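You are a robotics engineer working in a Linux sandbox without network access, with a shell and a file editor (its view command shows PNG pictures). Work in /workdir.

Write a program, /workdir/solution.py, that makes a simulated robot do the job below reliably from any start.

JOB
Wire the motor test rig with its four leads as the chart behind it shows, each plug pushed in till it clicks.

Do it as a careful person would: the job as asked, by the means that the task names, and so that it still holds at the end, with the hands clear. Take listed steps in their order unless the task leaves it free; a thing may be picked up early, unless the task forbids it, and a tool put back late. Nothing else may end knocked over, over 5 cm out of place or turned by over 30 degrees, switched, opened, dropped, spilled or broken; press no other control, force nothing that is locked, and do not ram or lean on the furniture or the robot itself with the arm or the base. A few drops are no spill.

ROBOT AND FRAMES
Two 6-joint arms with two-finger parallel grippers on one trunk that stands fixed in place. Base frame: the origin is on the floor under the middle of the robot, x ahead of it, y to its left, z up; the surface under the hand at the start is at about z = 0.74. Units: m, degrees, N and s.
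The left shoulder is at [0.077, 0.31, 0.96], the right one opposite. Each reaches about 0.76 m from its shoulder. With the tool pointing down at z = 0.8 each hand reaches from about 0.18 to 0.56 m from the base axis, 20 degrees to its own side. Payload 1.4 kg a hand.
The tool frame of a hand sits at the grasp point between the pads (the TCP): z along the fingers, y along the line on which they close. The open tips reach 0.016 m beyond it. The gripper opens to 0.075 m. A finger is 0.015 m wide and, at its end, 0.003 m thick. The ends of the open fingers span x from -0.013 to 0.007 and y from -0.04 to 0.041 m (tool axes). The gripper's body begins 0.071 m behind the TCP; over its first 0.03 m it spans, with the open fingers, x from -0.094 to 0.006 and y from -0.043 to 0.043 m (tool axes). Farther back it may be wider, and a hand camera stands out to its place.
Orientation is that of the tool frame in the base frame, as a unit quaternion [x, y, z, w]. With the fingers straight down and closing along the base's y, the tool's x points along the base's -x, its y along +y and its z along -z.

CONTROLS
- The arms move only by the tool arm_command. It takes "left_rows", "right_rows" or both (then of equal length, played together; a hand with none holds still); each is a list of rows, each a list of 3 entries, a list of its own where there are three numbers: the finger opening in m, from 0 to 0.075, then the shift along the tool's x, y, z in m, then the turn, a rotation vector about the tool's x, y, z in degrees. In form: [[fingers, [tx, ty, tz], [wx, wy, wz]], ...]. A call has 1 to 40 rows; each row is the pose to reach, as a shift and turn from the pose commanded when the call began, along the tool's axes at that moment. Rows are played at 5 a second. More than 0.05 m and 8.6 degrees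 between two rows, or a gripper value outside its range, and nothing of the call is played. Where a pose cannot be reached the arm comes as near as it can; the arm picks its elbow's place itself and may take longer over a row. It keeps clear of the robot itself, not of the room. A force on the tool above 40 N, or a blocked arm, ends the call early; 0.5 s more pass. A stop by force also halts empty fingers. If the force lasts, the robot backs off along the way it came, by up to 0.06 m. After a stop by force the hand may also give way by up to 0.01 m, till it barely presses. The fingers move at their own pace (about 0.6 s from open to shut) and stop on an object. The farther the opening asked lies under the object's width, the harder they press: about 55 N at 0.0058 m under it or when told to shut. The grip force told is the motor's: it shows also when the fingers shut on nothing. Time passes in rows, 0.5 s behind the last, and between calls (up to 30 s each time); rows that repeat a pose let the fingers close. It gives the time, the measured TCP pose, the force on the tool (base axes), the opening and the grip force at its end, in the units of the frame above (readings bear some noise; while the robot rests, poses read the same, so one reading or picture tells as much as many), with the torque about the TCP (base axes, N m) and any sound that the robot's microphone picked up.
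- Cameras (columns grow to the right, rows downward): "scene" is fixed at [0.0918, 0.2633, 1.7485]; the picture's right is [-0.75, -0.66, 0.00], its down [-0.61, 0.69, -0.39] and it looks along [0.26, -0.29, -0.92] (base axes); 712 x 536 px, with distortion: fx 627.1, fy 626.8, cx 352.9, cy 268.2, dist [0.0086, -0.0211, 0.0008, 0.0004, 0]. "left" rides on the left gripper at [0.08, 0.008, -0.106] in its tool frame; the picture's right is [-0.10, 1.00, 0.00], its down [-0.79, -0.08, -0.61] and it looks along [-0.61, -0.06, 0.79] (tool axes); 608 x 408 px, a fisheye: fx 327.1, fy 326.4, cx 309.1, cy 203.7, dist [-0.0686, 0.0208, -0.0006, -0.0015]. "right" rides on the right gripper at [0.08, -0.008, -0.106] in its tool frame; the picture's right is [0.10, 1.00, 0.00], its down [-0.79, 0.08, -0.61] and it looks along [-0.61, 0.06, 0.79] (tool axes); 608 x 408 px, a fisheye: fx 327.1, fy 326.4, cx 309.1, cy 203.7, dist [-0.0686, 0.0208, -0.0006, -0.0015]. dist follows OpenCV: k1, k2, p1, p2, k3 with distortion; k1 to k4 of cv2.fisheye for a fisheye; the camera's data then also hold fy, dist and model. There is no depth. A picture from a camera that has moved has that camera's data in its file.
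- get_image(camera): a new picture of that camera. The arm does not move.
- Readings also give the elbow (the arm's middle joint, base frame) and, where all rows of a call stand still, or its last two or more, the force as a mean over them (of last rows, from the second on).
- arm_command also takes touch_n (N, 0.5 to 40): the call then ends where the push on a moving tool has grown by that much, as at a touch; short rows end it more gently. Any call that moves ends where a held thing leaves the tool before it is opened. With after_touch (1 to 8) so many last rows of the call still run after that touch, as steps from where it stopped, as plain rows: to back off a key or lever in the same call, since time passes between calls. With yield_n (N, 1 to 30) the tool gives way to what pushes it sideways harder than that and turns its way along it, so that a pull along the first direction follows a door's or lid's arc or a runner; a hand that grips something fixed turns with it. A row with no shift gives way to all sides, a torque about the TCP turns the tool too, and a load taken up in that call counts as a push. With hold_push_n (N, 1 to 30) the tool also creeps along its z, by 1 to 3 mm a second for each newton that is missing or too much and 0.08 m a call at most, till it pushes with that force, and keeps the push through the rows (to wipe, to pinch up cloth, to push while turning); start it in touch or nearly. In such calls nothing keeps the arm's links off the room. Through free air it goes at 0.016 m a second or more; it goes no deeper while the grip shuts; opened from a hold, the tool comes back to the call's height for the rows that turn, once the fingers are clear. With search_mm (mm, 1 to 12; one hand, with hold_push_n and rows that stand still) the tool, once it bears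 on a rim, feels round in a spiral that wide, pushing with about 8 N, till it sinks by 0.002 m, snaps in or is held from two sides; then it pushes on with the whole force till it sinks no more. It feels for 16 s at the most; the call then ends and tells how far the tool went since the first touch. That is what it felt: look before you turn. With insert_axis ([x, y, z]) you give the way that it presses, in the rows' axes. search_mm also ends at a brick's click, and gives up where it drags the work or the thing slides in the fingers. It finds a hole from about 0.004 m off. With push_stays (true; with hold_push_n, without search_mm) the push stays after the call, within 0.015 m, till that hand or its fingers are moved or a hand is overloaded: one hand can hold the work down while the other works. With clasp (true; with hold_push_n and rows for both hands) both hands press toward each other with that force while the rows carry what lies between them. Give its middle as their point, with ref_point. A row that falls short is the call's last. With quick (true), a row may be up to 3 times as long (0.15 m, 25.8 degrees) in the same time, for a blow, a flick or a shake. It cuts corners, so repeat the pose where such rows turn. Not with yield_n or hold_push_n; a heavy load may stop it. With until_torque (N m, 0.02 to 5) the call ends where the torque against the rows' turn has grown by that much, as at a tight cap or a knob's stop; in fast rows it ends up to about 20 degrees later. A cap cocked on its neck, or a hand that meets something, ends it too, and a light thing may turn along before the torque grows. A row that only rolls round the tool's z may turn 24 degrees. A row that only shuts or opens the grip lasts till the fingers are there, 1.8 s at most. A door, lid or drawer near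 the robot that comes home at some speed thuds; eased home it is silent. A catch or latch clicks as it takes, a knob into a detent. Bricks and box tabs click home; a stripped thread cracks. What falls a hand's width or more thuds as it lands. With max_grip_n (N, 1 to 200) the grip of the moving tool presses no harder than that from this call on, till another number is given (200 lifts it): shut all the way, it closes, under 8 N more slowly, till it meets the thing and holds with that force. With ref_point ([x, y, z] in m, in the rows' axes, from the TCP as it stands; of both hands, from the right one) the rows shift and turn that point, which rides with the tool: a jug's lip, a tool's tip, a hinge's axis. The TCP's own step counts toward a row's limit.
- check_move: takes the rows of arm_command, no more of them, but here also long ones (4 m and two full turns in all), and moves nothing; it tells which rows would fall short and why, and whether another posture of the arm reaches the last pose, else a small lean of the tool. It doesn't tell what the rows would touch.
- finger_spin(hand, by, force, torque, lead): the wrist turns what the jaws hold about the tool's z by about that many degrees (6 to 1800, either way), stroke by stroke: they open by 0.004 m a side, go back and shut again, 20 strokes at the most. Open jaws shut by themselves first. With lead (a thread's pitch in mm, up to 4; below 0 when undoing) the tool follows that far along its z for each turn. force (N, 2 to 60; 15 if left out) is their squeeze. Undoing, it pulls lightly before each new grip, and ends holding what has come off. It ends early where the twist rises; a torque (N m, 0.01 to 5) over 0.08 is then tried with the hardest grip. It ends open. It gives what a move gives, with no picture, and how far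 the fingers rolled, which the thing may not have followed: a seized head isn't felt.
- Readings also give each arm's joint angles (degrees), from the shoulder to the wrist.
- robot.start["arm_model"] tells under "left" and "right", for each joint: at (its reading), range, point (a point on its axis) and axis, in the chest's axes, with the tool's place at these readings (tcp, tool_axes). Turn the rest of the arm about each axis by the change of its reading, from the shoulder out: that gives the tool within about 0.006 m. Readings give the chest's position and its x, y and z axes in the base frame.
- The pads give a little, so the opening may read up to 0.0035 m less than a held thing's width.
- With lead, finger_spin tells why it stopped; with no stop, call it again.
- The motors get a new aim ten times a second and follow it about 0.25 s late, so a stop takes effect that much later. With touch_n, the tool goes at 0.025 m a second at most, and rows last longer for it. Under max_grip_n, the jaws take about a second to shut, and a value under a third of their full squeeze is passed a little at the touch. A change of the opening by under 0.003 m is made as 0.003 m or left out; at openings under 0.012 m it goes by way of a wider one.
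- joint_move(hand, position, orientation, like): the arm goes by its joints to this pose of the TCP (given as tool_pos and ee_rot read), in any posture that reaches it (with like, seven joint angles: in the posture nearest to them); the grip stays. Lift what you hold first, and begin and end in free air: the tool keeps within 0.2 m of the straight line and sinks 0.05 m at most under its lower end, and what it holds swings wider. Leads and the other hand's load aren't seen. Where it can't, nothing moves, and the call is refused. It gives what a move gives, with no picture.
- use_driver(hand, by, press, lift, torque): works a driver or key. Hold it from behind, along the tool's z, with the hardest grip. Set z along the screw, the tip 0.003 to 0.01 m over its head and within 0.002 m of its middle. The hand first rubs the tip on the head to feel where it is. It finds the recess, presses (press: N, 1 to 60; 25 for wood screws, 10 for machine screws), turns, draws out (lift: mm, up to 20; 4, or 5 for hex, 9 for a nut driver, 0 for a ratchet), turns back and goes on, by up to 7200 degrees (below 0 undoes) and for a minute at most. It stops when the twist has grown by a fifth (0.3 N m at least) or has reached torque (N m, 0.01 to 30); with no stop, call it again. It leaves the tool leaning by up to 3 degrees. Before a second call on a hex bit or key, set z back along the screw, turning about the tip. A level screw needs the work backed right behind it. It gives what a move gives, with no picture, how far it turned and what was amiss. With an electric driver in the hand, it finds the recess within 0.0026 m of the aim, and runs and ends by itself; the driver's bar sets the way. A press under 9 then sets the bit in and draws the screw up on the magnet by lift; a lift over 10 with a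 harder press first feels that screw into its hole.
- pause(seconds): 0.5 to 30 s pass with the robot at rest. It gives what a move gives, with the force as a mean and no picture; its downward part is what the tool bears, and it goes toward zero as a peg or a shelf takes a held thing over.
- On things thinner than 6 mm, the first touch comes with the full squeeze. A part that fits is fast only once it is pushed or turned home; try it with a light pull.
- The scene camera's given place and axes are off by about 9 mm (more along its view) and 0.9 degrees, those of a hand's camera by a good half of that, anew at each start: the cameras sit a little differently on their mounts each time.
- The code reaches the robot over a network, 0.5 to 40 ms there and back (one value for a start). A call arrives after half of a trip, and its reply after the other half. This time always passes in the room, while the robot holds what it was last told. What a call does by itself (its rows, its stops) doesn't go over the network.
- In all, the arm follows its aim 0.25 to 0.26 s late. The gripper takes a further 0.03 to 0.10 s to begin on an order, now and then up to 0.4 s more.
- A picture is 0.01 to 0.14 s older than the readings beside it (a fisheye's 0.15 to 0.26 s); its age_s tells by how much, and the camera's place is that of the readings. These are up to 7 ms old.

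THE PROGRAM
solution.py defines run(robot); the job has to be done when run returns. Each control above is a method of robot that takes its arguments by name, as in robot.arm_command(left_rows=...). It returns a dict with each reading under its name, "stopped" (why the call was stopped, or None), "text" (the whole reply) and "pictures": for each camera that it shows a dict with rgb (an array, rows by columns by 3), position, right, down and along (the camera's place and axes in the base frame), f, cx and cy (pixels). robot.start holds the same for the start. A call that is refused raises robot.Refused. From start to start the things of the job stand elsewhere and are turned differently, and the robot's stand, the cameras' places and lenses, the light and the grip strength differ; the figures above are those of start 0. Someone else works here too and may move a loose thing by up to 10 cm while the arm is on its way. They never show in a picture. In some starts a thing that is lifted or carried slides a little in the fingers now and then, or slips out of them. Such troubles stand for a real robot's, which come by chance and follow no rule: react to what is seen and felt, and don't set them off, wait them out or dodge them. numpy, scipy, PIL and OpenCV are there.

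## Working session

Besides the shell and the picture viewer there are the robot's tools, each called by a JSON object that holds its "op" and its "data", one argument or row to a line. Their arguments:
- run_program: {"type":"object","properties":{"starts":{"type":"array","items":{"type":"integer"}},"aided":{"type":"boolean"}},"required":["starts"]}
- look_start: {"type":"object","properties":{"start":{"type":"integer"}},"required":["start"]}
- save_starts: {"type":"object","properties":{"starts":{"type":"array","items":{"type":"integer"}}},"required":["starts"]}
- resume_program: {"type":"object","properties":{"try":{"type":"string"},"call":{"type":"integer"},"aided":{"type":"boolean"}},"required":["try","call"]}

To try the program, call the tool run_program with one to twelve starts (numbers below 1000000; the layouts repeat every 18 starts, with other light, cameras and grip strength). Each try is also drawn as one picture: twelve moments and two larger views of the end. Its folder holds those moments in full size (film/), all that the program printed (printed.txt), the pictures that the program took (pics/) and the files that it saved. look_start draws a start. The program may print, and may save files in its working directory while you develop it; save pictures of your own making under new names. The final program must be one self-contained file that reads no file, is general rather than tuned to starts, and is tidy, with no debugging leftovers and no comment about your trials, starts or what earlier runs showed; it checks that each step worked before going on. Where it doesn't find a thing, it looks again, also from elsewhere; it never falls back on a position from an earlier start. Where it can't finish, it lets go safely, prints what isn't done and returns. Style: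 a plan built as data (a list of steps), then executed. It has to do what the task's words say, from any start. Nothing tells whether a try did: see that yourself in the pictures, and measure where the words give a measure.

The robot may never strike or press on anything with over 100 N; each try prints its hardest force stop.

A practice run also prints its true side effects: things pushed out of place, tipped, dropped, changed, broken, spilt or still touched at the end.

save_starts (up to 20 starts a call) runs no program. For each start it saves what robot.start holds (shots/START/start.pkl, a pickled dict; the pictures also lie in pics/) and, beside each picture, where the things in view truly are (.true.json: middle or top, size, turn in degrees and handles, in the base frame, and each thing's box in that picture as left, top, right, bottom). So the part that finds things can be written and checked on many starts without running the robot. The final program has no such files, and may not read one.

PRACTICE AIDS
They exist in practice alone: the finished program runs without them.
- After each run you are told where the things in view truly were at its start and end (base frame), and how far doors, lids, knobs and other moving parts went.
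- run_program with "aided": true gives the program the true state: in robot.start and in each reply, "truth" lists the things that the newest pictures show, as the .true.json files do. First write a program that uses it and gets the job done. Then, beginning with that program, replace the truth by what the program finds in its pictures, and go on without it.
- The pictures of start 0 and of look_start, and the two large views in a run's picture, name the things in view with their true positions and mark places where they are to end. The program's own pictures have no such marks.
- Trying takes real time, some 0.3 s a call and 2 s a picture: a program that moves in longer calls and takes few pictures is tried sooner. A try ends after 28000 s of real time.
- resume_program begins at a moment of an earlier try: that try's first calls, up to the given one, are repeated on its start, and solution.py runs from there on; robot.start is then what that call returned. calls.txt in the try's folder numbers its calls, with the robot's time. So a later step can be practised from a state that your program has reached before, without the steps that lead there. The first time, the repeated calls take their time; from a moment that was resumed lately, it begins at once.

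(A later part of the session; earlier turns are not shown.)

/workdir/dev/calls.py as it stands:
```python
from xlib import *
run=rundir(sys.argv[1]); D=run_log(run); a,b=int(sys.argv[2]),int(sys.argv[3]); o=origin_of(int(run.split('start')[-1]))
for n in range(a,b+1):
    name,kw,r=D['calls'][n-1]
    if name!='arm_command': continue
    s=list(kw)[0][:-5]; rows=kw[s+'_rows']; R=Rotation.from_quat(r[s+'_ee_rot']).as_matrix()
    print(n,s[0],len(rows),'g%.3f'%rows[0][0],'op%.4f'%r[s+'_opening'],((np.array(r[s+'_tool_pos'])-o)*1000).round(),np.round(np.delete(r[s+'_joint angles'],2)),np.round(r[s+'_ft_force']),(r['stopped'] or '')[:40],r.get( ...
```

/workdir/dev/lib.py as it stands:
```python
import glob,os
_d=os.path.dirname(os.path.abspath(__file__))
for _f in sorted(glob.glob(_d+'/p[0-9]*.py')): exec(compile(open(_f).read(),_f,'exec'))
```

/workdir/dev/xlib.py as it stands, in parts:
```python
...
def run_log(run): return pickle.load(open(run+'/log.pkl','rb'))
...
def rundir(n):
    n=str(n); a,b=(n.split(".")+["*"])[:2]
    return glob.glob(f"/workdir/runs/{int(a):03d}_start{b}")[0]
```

```bash
cd /workdir/dev; cat > t24.py <<'E'
from xlib import *
run=rundir(sys.argv[1]); D=run_log(run)
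for n in eval(sys.argv[2]):
    name,kw,r=D['calls'][n-1]
    print(n,name,r['text'][:900].replace('\n',' | '))
    if name=='arm_command': print(np.round(np.array([x[1] for x in list(kw.values())[0]])*1000).astype(int).tolist())
E
python t24.py 27.30 "[193,194]"; python calls.py 27.22 222 232 | cut -c1-200; cat xlib.py
```

```text
222 l 6 g0.034 op0.0338 [-119. -174.   23.] [ 64.  62.  69.  13. 120.  39.] [ 2. -2.  4.]  
224 l 4 g0.000 op0.0198 [-119. -174.   22.] [ 64.  62.  69.  13. 120.  39.] [-1.  2.  6.]  
225 l 10 g0.000 op0.0198 [-140. -175.   66.] [ 66.  54.  73.  17. 122.  41.] [ 2. -0. -4.]  
227 l 21 g0.000 op0.0198 [-66.  16.  50.] [ 47.  38. 108.  -1. 118.  38.] [ 1. -2.  2.]  
229 l 13 g0.000 op0.0198 [-49.  23.  56.] [ 45.  38. 107.  -1. 119.  36.] [-6.  5.  2.]  
231 l 13 g0.000 op0.0198 [-35.  20.  58.] [ 44.  40. 103.   1. 119.  35.] [-8.  6.  1.]  
from lib import *
import lib, pickle, time, json, glob, os, sys, traceback
np.set_printoptions(linewidth=200,suppress=True)
def dd(a,b):
    d=difference(a,b); return f'{np.degrees(d[:3]).round(1)} {(d[3:]*1000).round(1)}'
def origin_of(s):
    s%=18; return np.array({1:(0.49,-0.074),2:(0.49,-0.074),3:(0.54,0.076),16:(0.54,0.076),7:(0.54,-0.024)}.get(s,(0.49,-0.024))+(0.74,))
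def start_truth(s):
    T={}
    for f in glob.glob(f'/workdir/shots/{s}/pics/*.true.json'):
        d=json.load(open(f)); d=d if isinstance(d,list) else d.get('things',d)
        for t in d: T[t['name'],tuple(t['centre'])]=t
    return list(T.values())
def sheet(T,n,name='/workdir/view/a.png'):
    T=list(T)
    while len(T)%n: T.append(T[0]*0)
    cv2.imwrite(name,np.vstack([np.hstack(T[k:k+n]) for k in range(0,len(T),n)]))
KIND={k.name:k for k in KINDS}
class Logged:
    """Counts calls, keeps the newest reply and picture name."""
    def __init__(s,robot): s.robot=robot; s.start=robot.start; s.Refused=robot.Refused; s.last=robot.start; s.n=0; s.truth=None; s.pic=None; s.calls=[]
    def __getattr__(s,name):
        if name.startswith('__'): raise AttributeError(name)
        def call(**kw):
            r=getattr(s.robot,name)(**kw); s.n+=1
            if 'time' in r: s.last=r
            if r.get('truth'): s.truth=r['truth']
            if name=='get_image': s.pic=(s.n,kw['camera'])
            if r.get('stopped') or r.get('heard'): out(f"   !{s.n} {r.get('stopped') or ''} {r.get('heard') or ''}")
            s.calls.append((name,kw,{k:v for k,v in r.items() if k not in('pictures','text')}))
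            return r
        return call
LOG=[]; LINES=[]; CTX={}
def out(line): LINES.append(line)
def true_near(kind,place):
    R=CTX['robot']; T=[t for t in R.truth or [] if 'plug' in t['name'] and t['name'].startswith(kind.name)]
    if not T: return ''
    c=apply(place,[(kind.nose[0]-0.036)/2,0,0])+CTX['origin']
    t=min(T,key=lambda t:np.linalg.norm(c-t['centre']))
    return f" T{((c-t['centre'])*1000).round(1)} {(heading_of(place)-t['yaw']-90+180)%360-180:.0f} {t.get('tilt')}"
def note(tag,**kw):
    R=CTX['robot']; e=dict(tag=tag,n=R.n,pic=R.pic,time=R.last['time']); s=f"{R.n} {tag}"
    for k,v in kw.items():
        if k=='view': e['camera']=v.pose; e['marks']=len(v.marks); s+=f' m{len(v.marks)}'
        elif k=='kind': e[k]=v.name
        elif k=='camera': e[k]=v
        elif k=='table':
            e['plugs']=[(p.kind.name,p.lead,p.pose,p.fresh) for p in v.plugs]; e['cords']={k.name:np.packbits(c) for k,c in v.cords.items()}; e['seated']={a:b.kind.name for a,b in v.seated.items()}
            s+=' '+' '.join(f"{p.lead[:3]}({p.pose[0,3]*1000:.0f},{p.pose[1,3]*1000:.0f},{heading_of(p.pose):.0f})" for p in v.plugs if p.fresh)
        elif k=='grasp':
            if v: s+=f" {v.plug.lead} {v.arm.side} at({v.plug.pose[0,3]*1000:.0f},{v.plug.pose[1,3]*1000:.0f},{heading_of(v.plug.pose):.0f}) H{v.hold.pitch}/{v.hold.along*1000:.0f}{'b'*v.hold.backward} op{v.opening*1000:.0f} as{v.aside*1000:.0f} en{v.entry if v.entry is None else round(v.entry*1000)} c{v.cost:.2f}"+('' if v.target is None else f" to({v.target[0,3]*1000:.0f},{v.target[1,3]*1000:.0f},{heading_of(v.target):.0f})")
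        elif isinstance(v,tuple) and len(v)==2 and np.shape(v[0])==(4,4): e[k]=v; s+=f' {k}{dd(*v)}'
        elif np.shape(v)==(4,4):
            e[k]=v
            if k=='place' and tag in('press','seat'): s+=' '+dd(v,pose(None,(0,min(SOCKETS.values(),key=lambda y:abs(y-v[1,3])),SOCKET_HEIGHT)))
        elif k=='hand': e[k]=v
        elif isinstance(v,np.ndarray): e[k]=v; s+=f' {k}{(v*1000).round(1)}'
        elif isinstance(v,float): e[k]=v; s+=f' {k}={v:.3g}'
        else: e[k]=str(v); s+=f' {k}={v}'
    if 'place' in kw and 'kind' in kw: s+=true_near(kw['kind'],kw['place'])
    LOG.append(e)
    if tag=='lying' and LOG[-2]['tag']=='_fit': s+=f" sh{LOG[-2]['share']:.2f}"
    if tag[0]!='_': out(s)
lib.note=note
def harness(robot,work=None):
    R=Logged(robot); s=int(os.getcwd().split('start')[-1]); CTX.update(robot=R,origin=origin_of(s)); LOG.clear(); LINES.clear(); t0=time.process_time()
    try: (work or lib.run)(R)
    except Exception: out(traceback.format_exc()); print(traceback.format_exc()[-600:])
    finally:
        open('notes.txt','w').write('\n'.join(LINES)+'\n'); pickle.dump(dict(log=LOG,calls=R.calls),open('log.pkl','wb'))
        print(verdict(R,s),f"calls {R.n} t {R.last['time']:.0f} cpu {time.process_time()-t0:.0f} setbacks {sum(e['tag']=='setback' for e in LOG)} dabs {sum(e['tag']=='dab' for e in LOG)} snaps {sum('snap' in e.get('heard','') for e in LOG)}")
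def verdict(R,s):
    T=[t for t in R.truth or [] if 'plug' in t['name']]; o=origin_of(s)
    return 'seen in:%d'%sum(any(np.abs(np.array(t['centre'])-o-(-0.012,y,0.042)).max()<0.0025 for t in T) for y in SOCKETS.values())
@lru_cache(8)
def run_log(run): return pickle.load(open(run+'/log.pkl','rb'))
def load_view(run,pic):
    k=sum(c[0]=='get_image' for c in run_log(run)['calls'][:pic[0]])-1
    F=sorted((f for f in glob.glob(f'{run}/pics/*.png') if not os.path.basename(f).startswith('000')),key=lambda f:int(os.path.basename(f).split('_')[0])); f=F[k]
    d=json.load(open(f[:-3]+'json')); d['rgb']=cv2.imread(f)[...,::-1]
    return View(d)
def rundir(n):
    n=str(n); a,b=(n.split(".")+["*"])[:2]
    return glob.glob(f"/workdir/runs/{int(a):03d}_start{b}")[0]Traceback (most recent call last):
  File "/workdir/dev/t24.py", line 5, in <module>
    print(n,name,r['text'][:900].replace('\n',' | '))
                 ~^^^^^^^^
KeyError: 'text'
```

```bash
cd /workdir/runs/027_start30; ls; ls film | head -20; grep -n "^19[2-5]" calls.txt | cut -c1-400; cd /workdir/dev; cat show.py; sed -i "s/if k not in('pictures','text')/if k not in('pictures',)/" xlib.py
```

```text
calls.txt
film
film.png
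log.pkl
notes.txt
pics
printed.txt
solution.py
00_0s.png
01_30s.png
02_55s.png
03_80s.png
04_106s.png
05_137s.png
06_168s.png
07_214s.png
08_268s.png
09_337s.png
10_394s.png
11_479s.png
192:192 339.2 s get_image
193:193 344.4 s arm_command
194:194 345.7 s arm_command
195:195 347.1 s arm_command
# python show.py RUN "[call numbers]" [crop]   : pictures with what was found drawn in
from xlib import *
run=rundir(sys.argv[1]); D=pickle.load(open(run+'/log.pkl','rb')); want=eval(sys.argv[2]); mode=sys.argv[3] if len(sys.argv)>3 else 'full'
T=[]
for n in want:
    e=min([e for e in D['log'] if 'camera' in e],key=lambda e:abs(e['n']-n)); n=e['n']; v=load_view(run,e['pic']); v.pose=e['camera']
    z={'full':1,'big':2,'crop':3,'top':1}[mode]
    im=cv2.resize((255*(v.rgb/230).clip(0,1)**0.8).astype(np.uint8),None,fx=z,fy=z,interpolation=cv2.INTER_CUBIC)
    P=[(KIND[k],p) for k,l,p,f in e.get('plugs',[]) if f]+([(KIND[e['kind']],e['place'])] if 'place' in e else [])
    for kind,p in P:
        pts=plug_edges(v,v.pose,kind,p,None)[0]
        for u in np.rint((v.project(apply(p,pts))+0.5)*z-0.5).astype(int)[::(2 if z<3 else 1)]:
            if 0<=u[0]<im.shape[1] and 0<=u[1]<im.shape[0]: im[u[1],u[0]]=(255,0,255)
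    if mode=='crop':
        c=(v.project(apply(P[0][1],[-0.012,0,0]))+0.5)*z; im=cv2.getRectSubPix(im,(330,330),tuple(c))
    if mode=='top':
        xs=np.arange(0.02,-0.31,-0.0008); ys=np.arange(0.3,-0.3,-0.0008); G=np.stack(np.broadcast_arrays(xs[:,None],ys[None],0.004),-1)
        im=sample(im,v.project(G))
        for k,c in e.get('cords',{}).items():
            m=np.unpackbits(c)[:GRID.shape[0]*GRID.shape[1]].reshape(GRID.shape[:2])[cells(G)]>0
            m&=~(cv2.erode(m.astype(np.uint8),np.ones((3,3)))>0); im[m]={'red':(255,150,150),'blue':(0,255,255),'black':(255,255,255)}[k]
        im=im[::-1,::-1]
    im=np.ascontiguousarray(im[::-1,::-1,::-1]); cv2.putText(im,f"{n} {e['tag']}",(5,18),0,0.6,(255,255,255),2); T.append(im)
sheet(T,{'full':min(3,len(T)),'big':1,'crop':min(5,len(T)),'top':min(2,len(T))}[mode])
```

```bash
cd /workdir/dev; python show.py 27.30 "[178,189,192,203,232,242]" full
```

```text
(no output)
```

View /workdir/view/a.png

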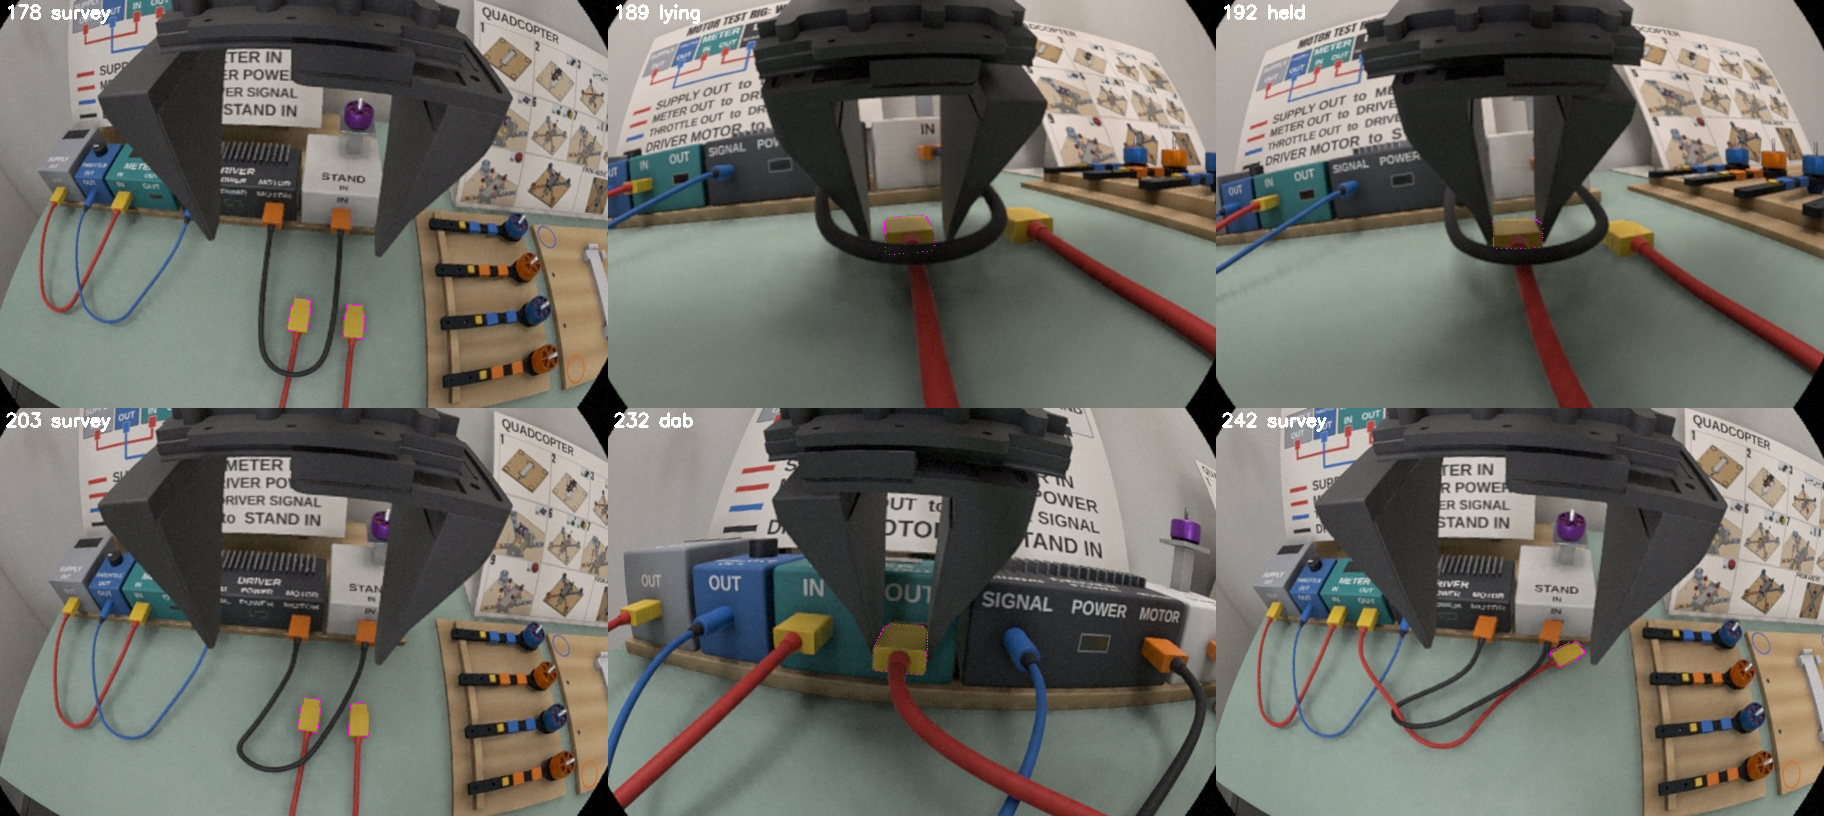

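```bash
cd /workdir/dev; python calls.py 27.22 78 92 | cut -c1-200; awk '$1>=77 && $1<=92' /workdir/runs/027_start22/notes.txt | cut -c1-200; python calls.py 27.26 256 266 | cut -c1-200;  python calls.py 27.29 30 45 | cut -c1-200; awk '$1>=28 && $1<=45' /workdir/runs/027_start29/notes.txt | cut -c1-200
```

```text
78 l 13 g0.041 op0.0410 [-128.   92.   80.] [ 42.  20. 122.  13. 108.  35.] [-0.  2.  2.]  
80 l 7 g0.041 op0.0410 [-123.   80.   35.] [ 44.  27. 130. -11. 113.  34.] [1. 0. 4.]  
81 l 3 g0.041 op0.0410 [-125.   83.   33.] [ 44.  27. 131. -11. 113.  34.] [ 2. -1.  1.]  
82 l 3 g0.041 op0.0410 [-123.   76.   37.] [ 45.  27. 130. -11. 113.  34.] [-2.  4. -1.]  
84 l 6 g0.041 op0.0410 [-123.   86.   22.] [ 44.  29. 131. -13. 113.  34.] [-1. -1.  4.]  
86 l 5 g0.041 op0.0410 [-130.   85.   28.] [ 45.  28. 132. -11. 114.  34.] [ 5. -4. -4.]  
87 l 5 g0.041 op0.0407 [-130.   85.   21.] [ 45.  29. 132. -13. 114.  35.] [-0.  2.  3.] stopped in row 4 (left hand): the force  
88 l 4 g0.041 op0.0407 [-130.   85.   21.] [ 45.  29. 132. -13. 114.  35.] [-0.  2.  3.]  
89 l 5 g0.041 op0.0410 [-140.   80.   72.] [ 47.  18. 131.  -1. 114.  36.] [ 1.  0. -4.]  
90 l 15 g0.070 op0.0699 [-148.   92.  228.] [35. 27. 73. 78. 90. 37.] [-8.  6. -4.]  
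77 survey m13 sup(-106,22,-5) sig(-79,-27,25) sig(-63,-76,22) sup(-100,88,-4)
77 grasp supply lead left at(-100,88,-4) H38/-24 op41 as0 enNone c0.24 socket=SUPPLY OUT
79 lying m5 moved[-1.3 -7.8 -0.3] [-0.4 -0.   0.2] tool[1.8 8.6 1.5] [-1.6 10.5 59.6] T[ 0.8 -0.3 -1. ] -1 90 sh0.97
83 lying m5 moved[0.1 0.2 0.1] [-0.6  0.1  0.8] tool[-0.1 -0.7 -0.5] [ 4.5 -5.4 15.7] T[ 0.2 -0.2 -0.2] -0 90 sh0.92
85 lying m4 moved[ 0.1 -0.8  0.3] [-0.3  0.1  0.5] tool[0.5 0.6 0. ] [4.4 2.4 1.1] T[-0.1 -0.2  0.2] -0 90 sh0.88
87 setback why=the left arm was stopped
92 survey m13 sup(-106,22,-5) sig(-80,-27,25) sig(-64,-76,22) sup(-99,88,-4)
92 grasp supply lead left at(-99,88,-4) H32/-23 op41 as0 enNone c0.25 socket=SUPPLY OUT
257 r 15 g0.070 op0.0701 [-214. -434.  262.] [-29.   5.  94.  79.  93. -35.] [-6.  4. -4.]  
258 l 29 g0.034 op0.0341 [-144. -165.   92.] [ 65.  74.  22.  69. 120.  62.] [-2.  3.  1.]  
260 l 12 g0.004 op0.0041 [-150. -144.   19.] [ 65.  76.  34.  61. 124.  63.] [ 0. -1.  2.] stopped in row 12 (left hand): the force 
261 l 4 g0.034 op0.0341 [-149. -141.   21.] [ 65.  76.  34.  62. 124.  62.] [ 2. -4.  0.]  
262 l 6 g0.034 op0.0341 [-148. -150.   88.] [ 66.  72.  27.  70. 124.  63.] [ 0.  2. -4.]  
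263 l 27 g0.034 op0.0341 [-209.  472.  242.] [-29.   9.  94.  80.  89. -33.] [-6. -4. -4.]  
265 r 15 g0.070 op0.0701 [-147. -164.  223.] [20. 18. 88. 75. 92. 15.] [-6. -3. -3.]  
30 r 27 g0.041 op0.0408 [-163.  138.   84.] [ 61.  49.  70.  49. 116.  65.] [0. 0. 3.]  
32 r 7 g0.041 op0.0408 [-154.  140.   36.] [ 62.  53.  75.  39. 118.  65.] [1. 2. 2.]  
33 r 3 g0.041 op0.0408 [-157.  139.   30.] [ 62.  54.  76.  38. 119.  65.] [ 0. -1.  3.]  
35 r 6 g0.041 op0.0408 [-156.  139.   20.] [ 62.  55.  76.  37. 118.  64.] [-0. -0.  4.]  
37 r 5 g0.041 op0.0408 [-158.  136.   23.] [ 62.  55.  75.  38. 118.  65.] [ 3.  6. -4.]  
38 r 5 g0.041 op0.0408 [-157.  138.   18.] [ 62.  55.  76.  37. 118.  65.] [-0. -0.  6.]  
40 r 4 g0.000 op0.0035 [-156.  144.   23.] [ 62.  55.  76.  36. 118.  65.] [-1. -0.  6.]  thud
41 r 4 g0.034 op0.0343 [-156.  144.   20.] [ 62.  55.  76.  35. 118.  65.] [-2. -4.  6.]  
42 r 6 g0.034 op0.0343 [-161.  148.   74.] [ 62.  49.  73.  43. 118.  66.] [ 1. -2. -4.]  
43 r 25 g0.034 op0.0343 [-213. -422.  249.] [-30.   8.  95.  80.  89. -29.] [-5.  4. -3.]  
44 l 16 g0.070 op0.0702 [-151.  144.  232.] [29. 24. 77. 82. 91. 32.] [-8.  5. -4.]  
28 survey m15 mot(-129,198,-6) mot(-135,140,-5) pow(-69,-171,-8) sup(-61,79,-28) sig(-85,-11,9) sig(-77,-68,10) sup(-89,28,-29) pow(-90,-270,-24)
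28 grasp motor lead right at(-135,140,-5) H32/-23 op41 as0 enNone c0.81 socket=STAND IN
31 lying m7 moved[-1.1 -2.6 -0.6] [-0.4 -0.  -0.1] tool[-0.1  3.1  0.6] [-5.3 -1.3 67.6] T[ 0.6  0.3 -1. ] 0 90 sh0.99
34 lying m6 moved[1.  0.5 0.5] [-0.1 -0.2 -0. ] tool[ 0.  -0.9 -0.6] [ 0.1 -0.3 14.7] T[ 0.5  0.  -0.9] 1 90 sh0.89
36 lying m6 moved[-0.1  0.1 -0.2] [-0.1 -0.1  0.7] tool[-0.2 -0.6  0.2] [0.7 0.3 4.8] T[ 0.3  0.  -0.2] 0 90 sh0.92
39 lying m6 moved[ 0.  -0.  -0.5] [-0.   0.2  0.1] tool[-0.2 -0.1  0.6] [-1.1 -0.2  2.8] T[ 0.3  0.3 -0.1] -0 90 sh0.99
40 grip opening=0.0035
40 setback why=the fingers don't hold the plug as they should
45 survey m15 mot(-119,201,-5) mot(-119,143,-5) sup(-65,66,-37) sig(-85,-12,4) sig(-78,-68,10) sup(-85,28,-31)
45 grasp motor lead right at(-119,143,-5) H38/-24 op29 as0 enNone c0.37 socket=STAND IN
```

```bash
cd /workdir/dev; awk '$1>=258 && $1<=400' /workdir/runs/027_start28/notes.txt | grep -v " dab " | cut -c1-190; python show.py 27.28 "[258,272,276,286,290,300,340,360,385]" full
```

```text
258 survey m11 pow(-92,-178,-64)
258 grasp power lead right at(-92,-178,-64) H38/-24 op41 as0 en-12 c0.23 socket=DRIVER POWER
260 lying m9 moved[12.2  3.6  4.4] [-2.7 -1.   3.5] tool[-4.5 -3.9 -5.9] [ 4.5  9.6 61.4] T[ 0.9 -0.6 -2.4] 1 73 sh0.85
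266 lying m6 moved[0.6 0.1 0.2] [-0.2  0.4  0.4] tool[ 0.2 -0.2  0. ] [ 0.7  0.  11. ] T[ 0.7 -0.2 -1.9] 1 73 sh0.97
268 lying m5 moved[ 0.  -0.1 -0. ] [0.  0.3 0.2] tool[ 0.1  0.  -0. ] [-1.4 -1.2  0. ] T[ 0.7  0.1 -1.8] 1 73 sh0.97
269 grip opening=0.02
271 held m7 share=0.833 hidden=0 moved[ 2.3 -3.1 -1.5] [-0.2  0.5  0.4] T[ 0.4 -0.  -1.1] 2 73
273 held m7 share=0.535 hidden=0 moved[  6.  -11.9   2.2] [0.6 0.2 2.3] T[ 1.2 -0.   0.8] -7 132
275 dry at[ 0.3 -0.7  0.3] [-5.5  2.2  5.1]
285 press force=[15, 0, 0] heard= [ 0.   0.4 -0.2] [-7.7 -1.1 -0.2] m8 T[ 1.3 -0.   0.6] -5 119
287 held m7 share=0.62 hidden=0 moved[  5.  -10.    1.1] [-1.5  0.1 -3.1] T[-1.8  0.2 -3.5] -6 119
297 press force=[15, 0, 0] heard= [-0.1  0.6 -0. ] [-10.8  -0.2   0.3] m8 T[-1.8 -0.2 -3.8] -5 121
299 held m8 share=0.458 hidden=0 moved[-1.2 -9.8  1.4] [0.8 0.2 1.5] T[ 0.7 -0.6  0.3] -6 121
307 press force=[15, 0, 0] heard= [-0.1  0.6  0. ] [-7.9 -0.6 -0.3] m9 T[ 1.1 -0.6  0.5] -6 122
309 held m7 share=0.57 hidden=0 moved[  5.  -10.3  -0.3] [-1.4  0.4 -3.2] T[-2.2  0.2 -4. ] -6 121
319 press force=[15, 0, 0] heard= [-0.1  1.  -0.2] [-11.2  -0.1  -2.1] m8 T[-2.2 -0.1 -4.2] -5 121
321 held m7 share=0.458 hidden=0 moved[ -0.3 -10.    1.3] [0.9 0.2 1.6] T[ 1.  -0.8  0.7] -5 121
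329 press force=[15, 0, 0] heard= [-0.1  0.7  0.2] [-7.7  0.6  0.3] m9 T[ 1.3 -0.4  1.1] -6 121
331 held m7 share=0.598 hidden=0 moved[  5.3 -10.3  -0.1] [-1.4  0.3 -3.2] T[-1.9  0.  -4.5] -6 121
341 press force=[15, 0, 0] heard= [ 0.   0.8 -0.1] [-10.8  -1.7  -0.2] m8 T[-1.8 -0.6 -4.3] -5 121
343 held m7 share=0.458 hidden=0 moved[-1.5 -9.4  1.5] [0.9 0.2 1.4] T[ 1.3 -0.4  0.3] -5 120
351 press force=[15, 0, 0] heard= [0.1 0.3 0.3] [-7.8  0.4  1.5] m9 T[ 1.2 -0.7  0.3] -4 122
353 press force=[26, 0, -1] heard= [-0.1  0.7  0.3] [-7.9  0.3  1.4] m9 T[ 1.1 -0.8  0.3] -4 122
355 press force=[29, 0, -3] heard= [-0.   0.6  0.2] [-7.6  0.3  1.4] m9 T[ 1.4 -0.7  1.3] -4 122
357 press force=[31, 0, -7] heard= [0.3 0.3 0.1] [-5.6  0.8 -2.2] m9 T[ 1.4 -0.2  0.6] -1 130
359 press force=[31, -1, 5] heard= [ 0.3  0.2 -0.1] [-7.9 -1.4 -1.6] m4 T[-1.9 -0.4 -2.9] -1 131
361 press force=[32, 5, 6] heard= [ 0.2  0.7 -0.2] [-5.6 -0.8 -1.1] m9 T[1.4 0.3 0.8] -1 130
363 press force=[32, -1, 7] heard= [ 0.3  0.5 -0.4] [-6.1 -1.2 -0.4] m10 T[ 0.9 -0.1 -1.5] -0 130
365 press force=[-12, 0, 0] heard= [-0.3  1.9  0.3] [-16.8  -1.4  -7.1] m6 T[-0.8  0.6 -2. ] -1 129
367 held m8 share=0.517 hidden=0 moved[  2.2 -11.   -0. ] [-1.2  0.4 -3.7] T[-1.   0.5 -5.2] -1 130
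375 press force=[15, 0, 0] heard= [-0.2  1.  -0.4] [-8.1 -0.4 -6.1] m8 T[-1.1 -0.3 -4.2] -0 128
377 held m7 share=0.5 hidden=0 moved[  1.9 -10.3   0.9] [-1.3  0.2 -3.8] T[-2.   0.2 -4.4] -0 129
387 press force=[15, 0, 0] heard= [-0.4  1.1 -0.3] [-8.8 -2.1 -1.4] m10 T[-1.8 -0.1 -4.5] -0 129
389 held m7 share=0.372 hidden=0 moved[ 0.7 -7.8  0.9] [ 0.5  0.  -1.9] T[-1.7  0.3 -1.1] -1 129
389 setback why=the plug doesn't sit well in the fingers
398 survey m9 pow(-84,-165,-57)
398 grasp power lead right at(-84,-165,-57) H32/-23 op41 as0 en-24 c0.33 socket=DRIVER POWER
400 lying m8 moved[  3.3 -11.9  -0.3] [-6.2 -3.2 15.6] tool[2.  4.8 0.7] [-7.3 -5.8 43.7] T[ 1.8 -2.  -3.6] -2 93 sh0.97
```

View /workdir/view/a.png

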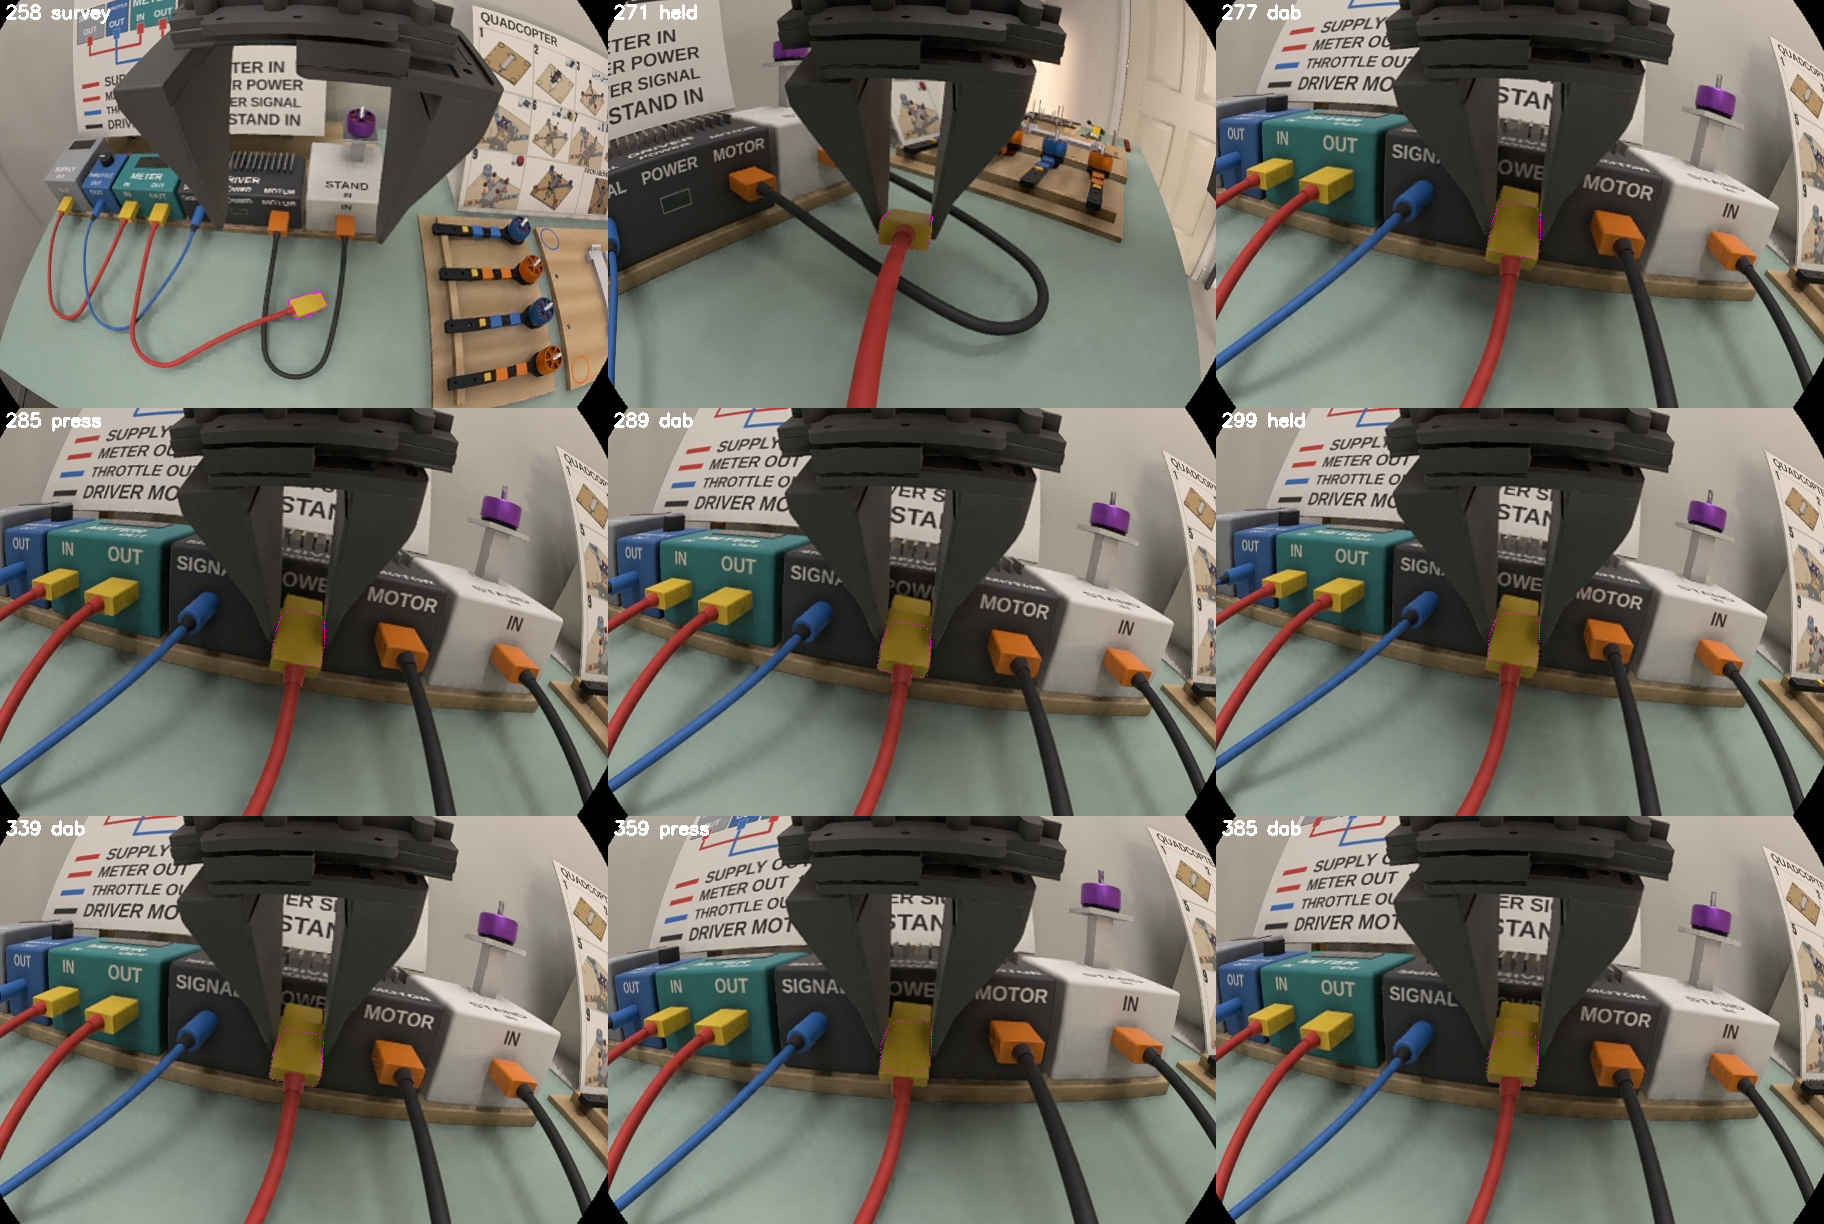

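```bash
cd /workdir/dev; awk '$1>=192 && $1<=215' /workdir/runs/027_start34/notes.txt | grep -v " dab " | cut -c1-170; awk '$1>=267 && $1<=365' /workdir/runs/027_start34/notes.txt | grep -v " dab " | cut -c1-150; python show.py 27.34 "[243,267,276,282,300,364,371,376,388]" full
```

```text
192 survey m11 pow(-117,-229,-9) pow(-107,-169,-10) sig(-87,-72,-58)
192 grasp signal lead left at(-87,-72,-58) H38/-24 op32 as0 enNone c0.14 socket=DRIVER SIGNAL
195 lying m12 moved[1.2 1.3 1.7] [ 0.7  0.1 -0.7] tool[-0.9  0.5 -1.5] [-5.3  5.8 57.6] T[ 0.2  0.1 -0.7] -0 90 sh1.00
200 lying m11 moved[ 0.3 -1.8  0.5] [ 0.3 -0.6 -0.3] tool[ 0.8  0.5 -0.7] [-1.   0.7 14. ] T[ 0.5 -0.6 -1.1] 0 90 sh0.96
202 lying m9 moved[ 1.  -1.4 -0.2] [ 0.1 -0.1  0.1] tool[ 0.7  0.6 -0.1] [-2.9  1.5 -0.4] T[ 0.6 -0.6 -1. ] 0 90 sh0.91
205 lying m9 moved[ 0.1  0.  -0. ] [ 0.3 -0.2 -0.1] tool[-0.3 -0.6 -0.1] [ 3.5 -2.6  7. ] T[ 0.9 -0.8 -1. ] 0 90 sh0.88
208 lying m9 moved[-0.3  0.2  0.1] [ 0.2 -0.2  0. ] tool[-0.4 -0.1 -0.4] [-1.1 -1.3  5.1] T[ 1.1 -1.  -1. ] 0 90 sh0.88
209 setback why=something keeps the fingers from getting down beside the plug
214 survey m11 pow(-117,-229,-8) pow(-107,-170,-10) sig(-87,-72,-57)
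214 grasp signal lead left at(-87,-72,-57) H44/-24 op32 as0 enNone c0.28 socket=DRIVER SIGNAL
267 survey m12 pow(-98,-185,-2) pow(-95,-149,-9)
267 grasp power lead left at(-95,-149,-9) H44/-24 op41 as0 en-24 c0.29 socket=METER OUT
270 lying m12 moved[-3.  -5.4  0. ] [-0.1 -0.7  0. ] tool[2.7 6.3 0.1] [-0.3  8.4 68.5] T[ 1.2 -0.5 -1.3] 0 90 sh0.94
277 lying m11 moved[0. 0. 0.] [0. 0. 0.] tool[ 0.2 -0.2  0.4] [ 1.   1.6 10.7] T[ 1.2 -0.5 -1.3] 0 90 sh0.18
277 setback why=the plug isn't where it was seen
282 survey m13 pow(-98,-185,-1) pow(-95,-149,-9)
282 grasp power lead left at(-95,-149,-9) H32/-23 op41 as0 en-24 c0.23 socket=METER OUT
285 lying m12 moved[-1.1 -5.3 -0.3] [-0.4 -0.2 -0.3] tool[0.3 5.  0.3] [ 5.3 -0.6 81.7] T[ 1.1 -0.  -1.4] -0 90 sh0.95
290 lying m11 moved[0.2 0.4 0.4] [-1.   0.4  1.1] tool[ 0.3 -0.5 -0.8] [-1.9 -1.4 11. ] T[ 0.1  0.3 -0.2] 0 90 sh0.94
292 lying m11 moved[0.2 0.  0.1] [-0.1 -0.  -0.2] tool[ 0.  -0.1  0. ] [-0.6 -0.2 -0.6] T[ 0.   0.3 -0.3] 0 90 sh0.95
293 grip opening=0.0197
295 held m11 share=0.948 hidden=0 moved[ 0.2 -0.5 -0.3] [-0.1 -0.2  0.1] T[ 0.2 -0.2 -1.3] -0 90
298 held m7 share=0.95 hidden=0 moved[-0.2 -0.8 -0.1] [-0.2 -0.1  0.2] T[-0.3 -0.  -0.4] 0 92
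300 dry at[ 3.1  3.2 -0.5] [-14.1  25.2  -1.8]
308 press force=[15, 0, 0] heard= [1.6 1.  0.1] [-10.3   2.6  -0.7] m7 T[-0.3 -0.4 -0.8] 0 88
310 press force=[26, -5, 2] heard= [ 0.7  1.1 -0.1] [-10.2   3.1  -1.2] m7 T[-0.2  0.1 -1.2] -0 88
312 press force=[29, -7, 5] heard= [-0.5  1.  -0.2] [-10.1   2.8  -1.4] m7 T[-0.1 -0.2 -1.4] -0 88
314 press force=[31, -7, 4] heard= [-0.7  1.  -0.3] [-10.2   2.8  -1.1] m7 T[-0.2 -0.2 -1.2] -0 88
316 press force=[31, -7, 10] heard= [-0.9  0.6 -0.3] [-10.    2.7  -0.7] m7 T[-0.  -0.3 -1.9] -0 89
318 press force=[32, -4, 7] heard= [-0.9  0.9 -0.4] [-10.1   2.6   0.6] m7 T[-0.1 -0.3 -1.4] -0 88
320 press force=[32, -10, 7] heard= [-1.2  0.6 -0.3] [-10.1   2.3   1.1] m7 T[-0.1  0.3 -2.1] -0 89
322 press force=[-12, 0, 0] heard= [ 1.8  3.2 -0. ] [-29.5   6.6  -7.9] m5 T[-2.4  0.6 -1.5] 0 87
324 held m6 share=0.983 hidden=0 moved[-0.  -0.5  0.2] [-0.2  0.1  0.2] T[-0.3  0.4 -0.7] 1 87
334 press force=[15, 0, 0] heard= [-0.5  1.3 -0.8] [-10.2  -9.2  -0.9] m6 T[-0.2  0.  -0.9] 0 88
336 held m5 share=0.966 hidden=0 moved[ 0.2 -0.7  0. ] [-0.2  0.   0.2] T[ 0.2 -0.7 -0.7] -0 87
346 press force=[15, 0, 0] heard= [-0.3  1.  -0.7] [-9.9 -4.6 -1. ] m7 T[ 0.1 -0.4 -1. ] 0 88
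348 held m5 share=0.966 hidden=0 moved[ 0.4 -0.8  0. ] [-0.1  0.   0.2] T[-0.4 -0.8 -0.7] 0 88
354 press force=[15, 0, 0] heard= [-0.5  0.4 -0.3] [-5.3 -0.2  0.7] m7 T[-0.3 -0.1 -0.5] 1 89
356 press force=[26, 0, 0] heard=snap [-0.5 -0.1 -0.2] [ 0.  -0.1  0.5] m8 T[ 0.  -0.  -0.8] -0 89
358 press force=[26, 0, 0] heard= [-0.6  0.2 -0.3] [ 0.  -0.1  0.5] m8 T[ 0.  -0.  -0.7] -0 89
364 survey m10 pow(-51,-120,-29)
364 grasp power lead right at(-51,-120,-29) H32/-23 op41 as0 en24 c0.27 socket=DRIVER POWER
```

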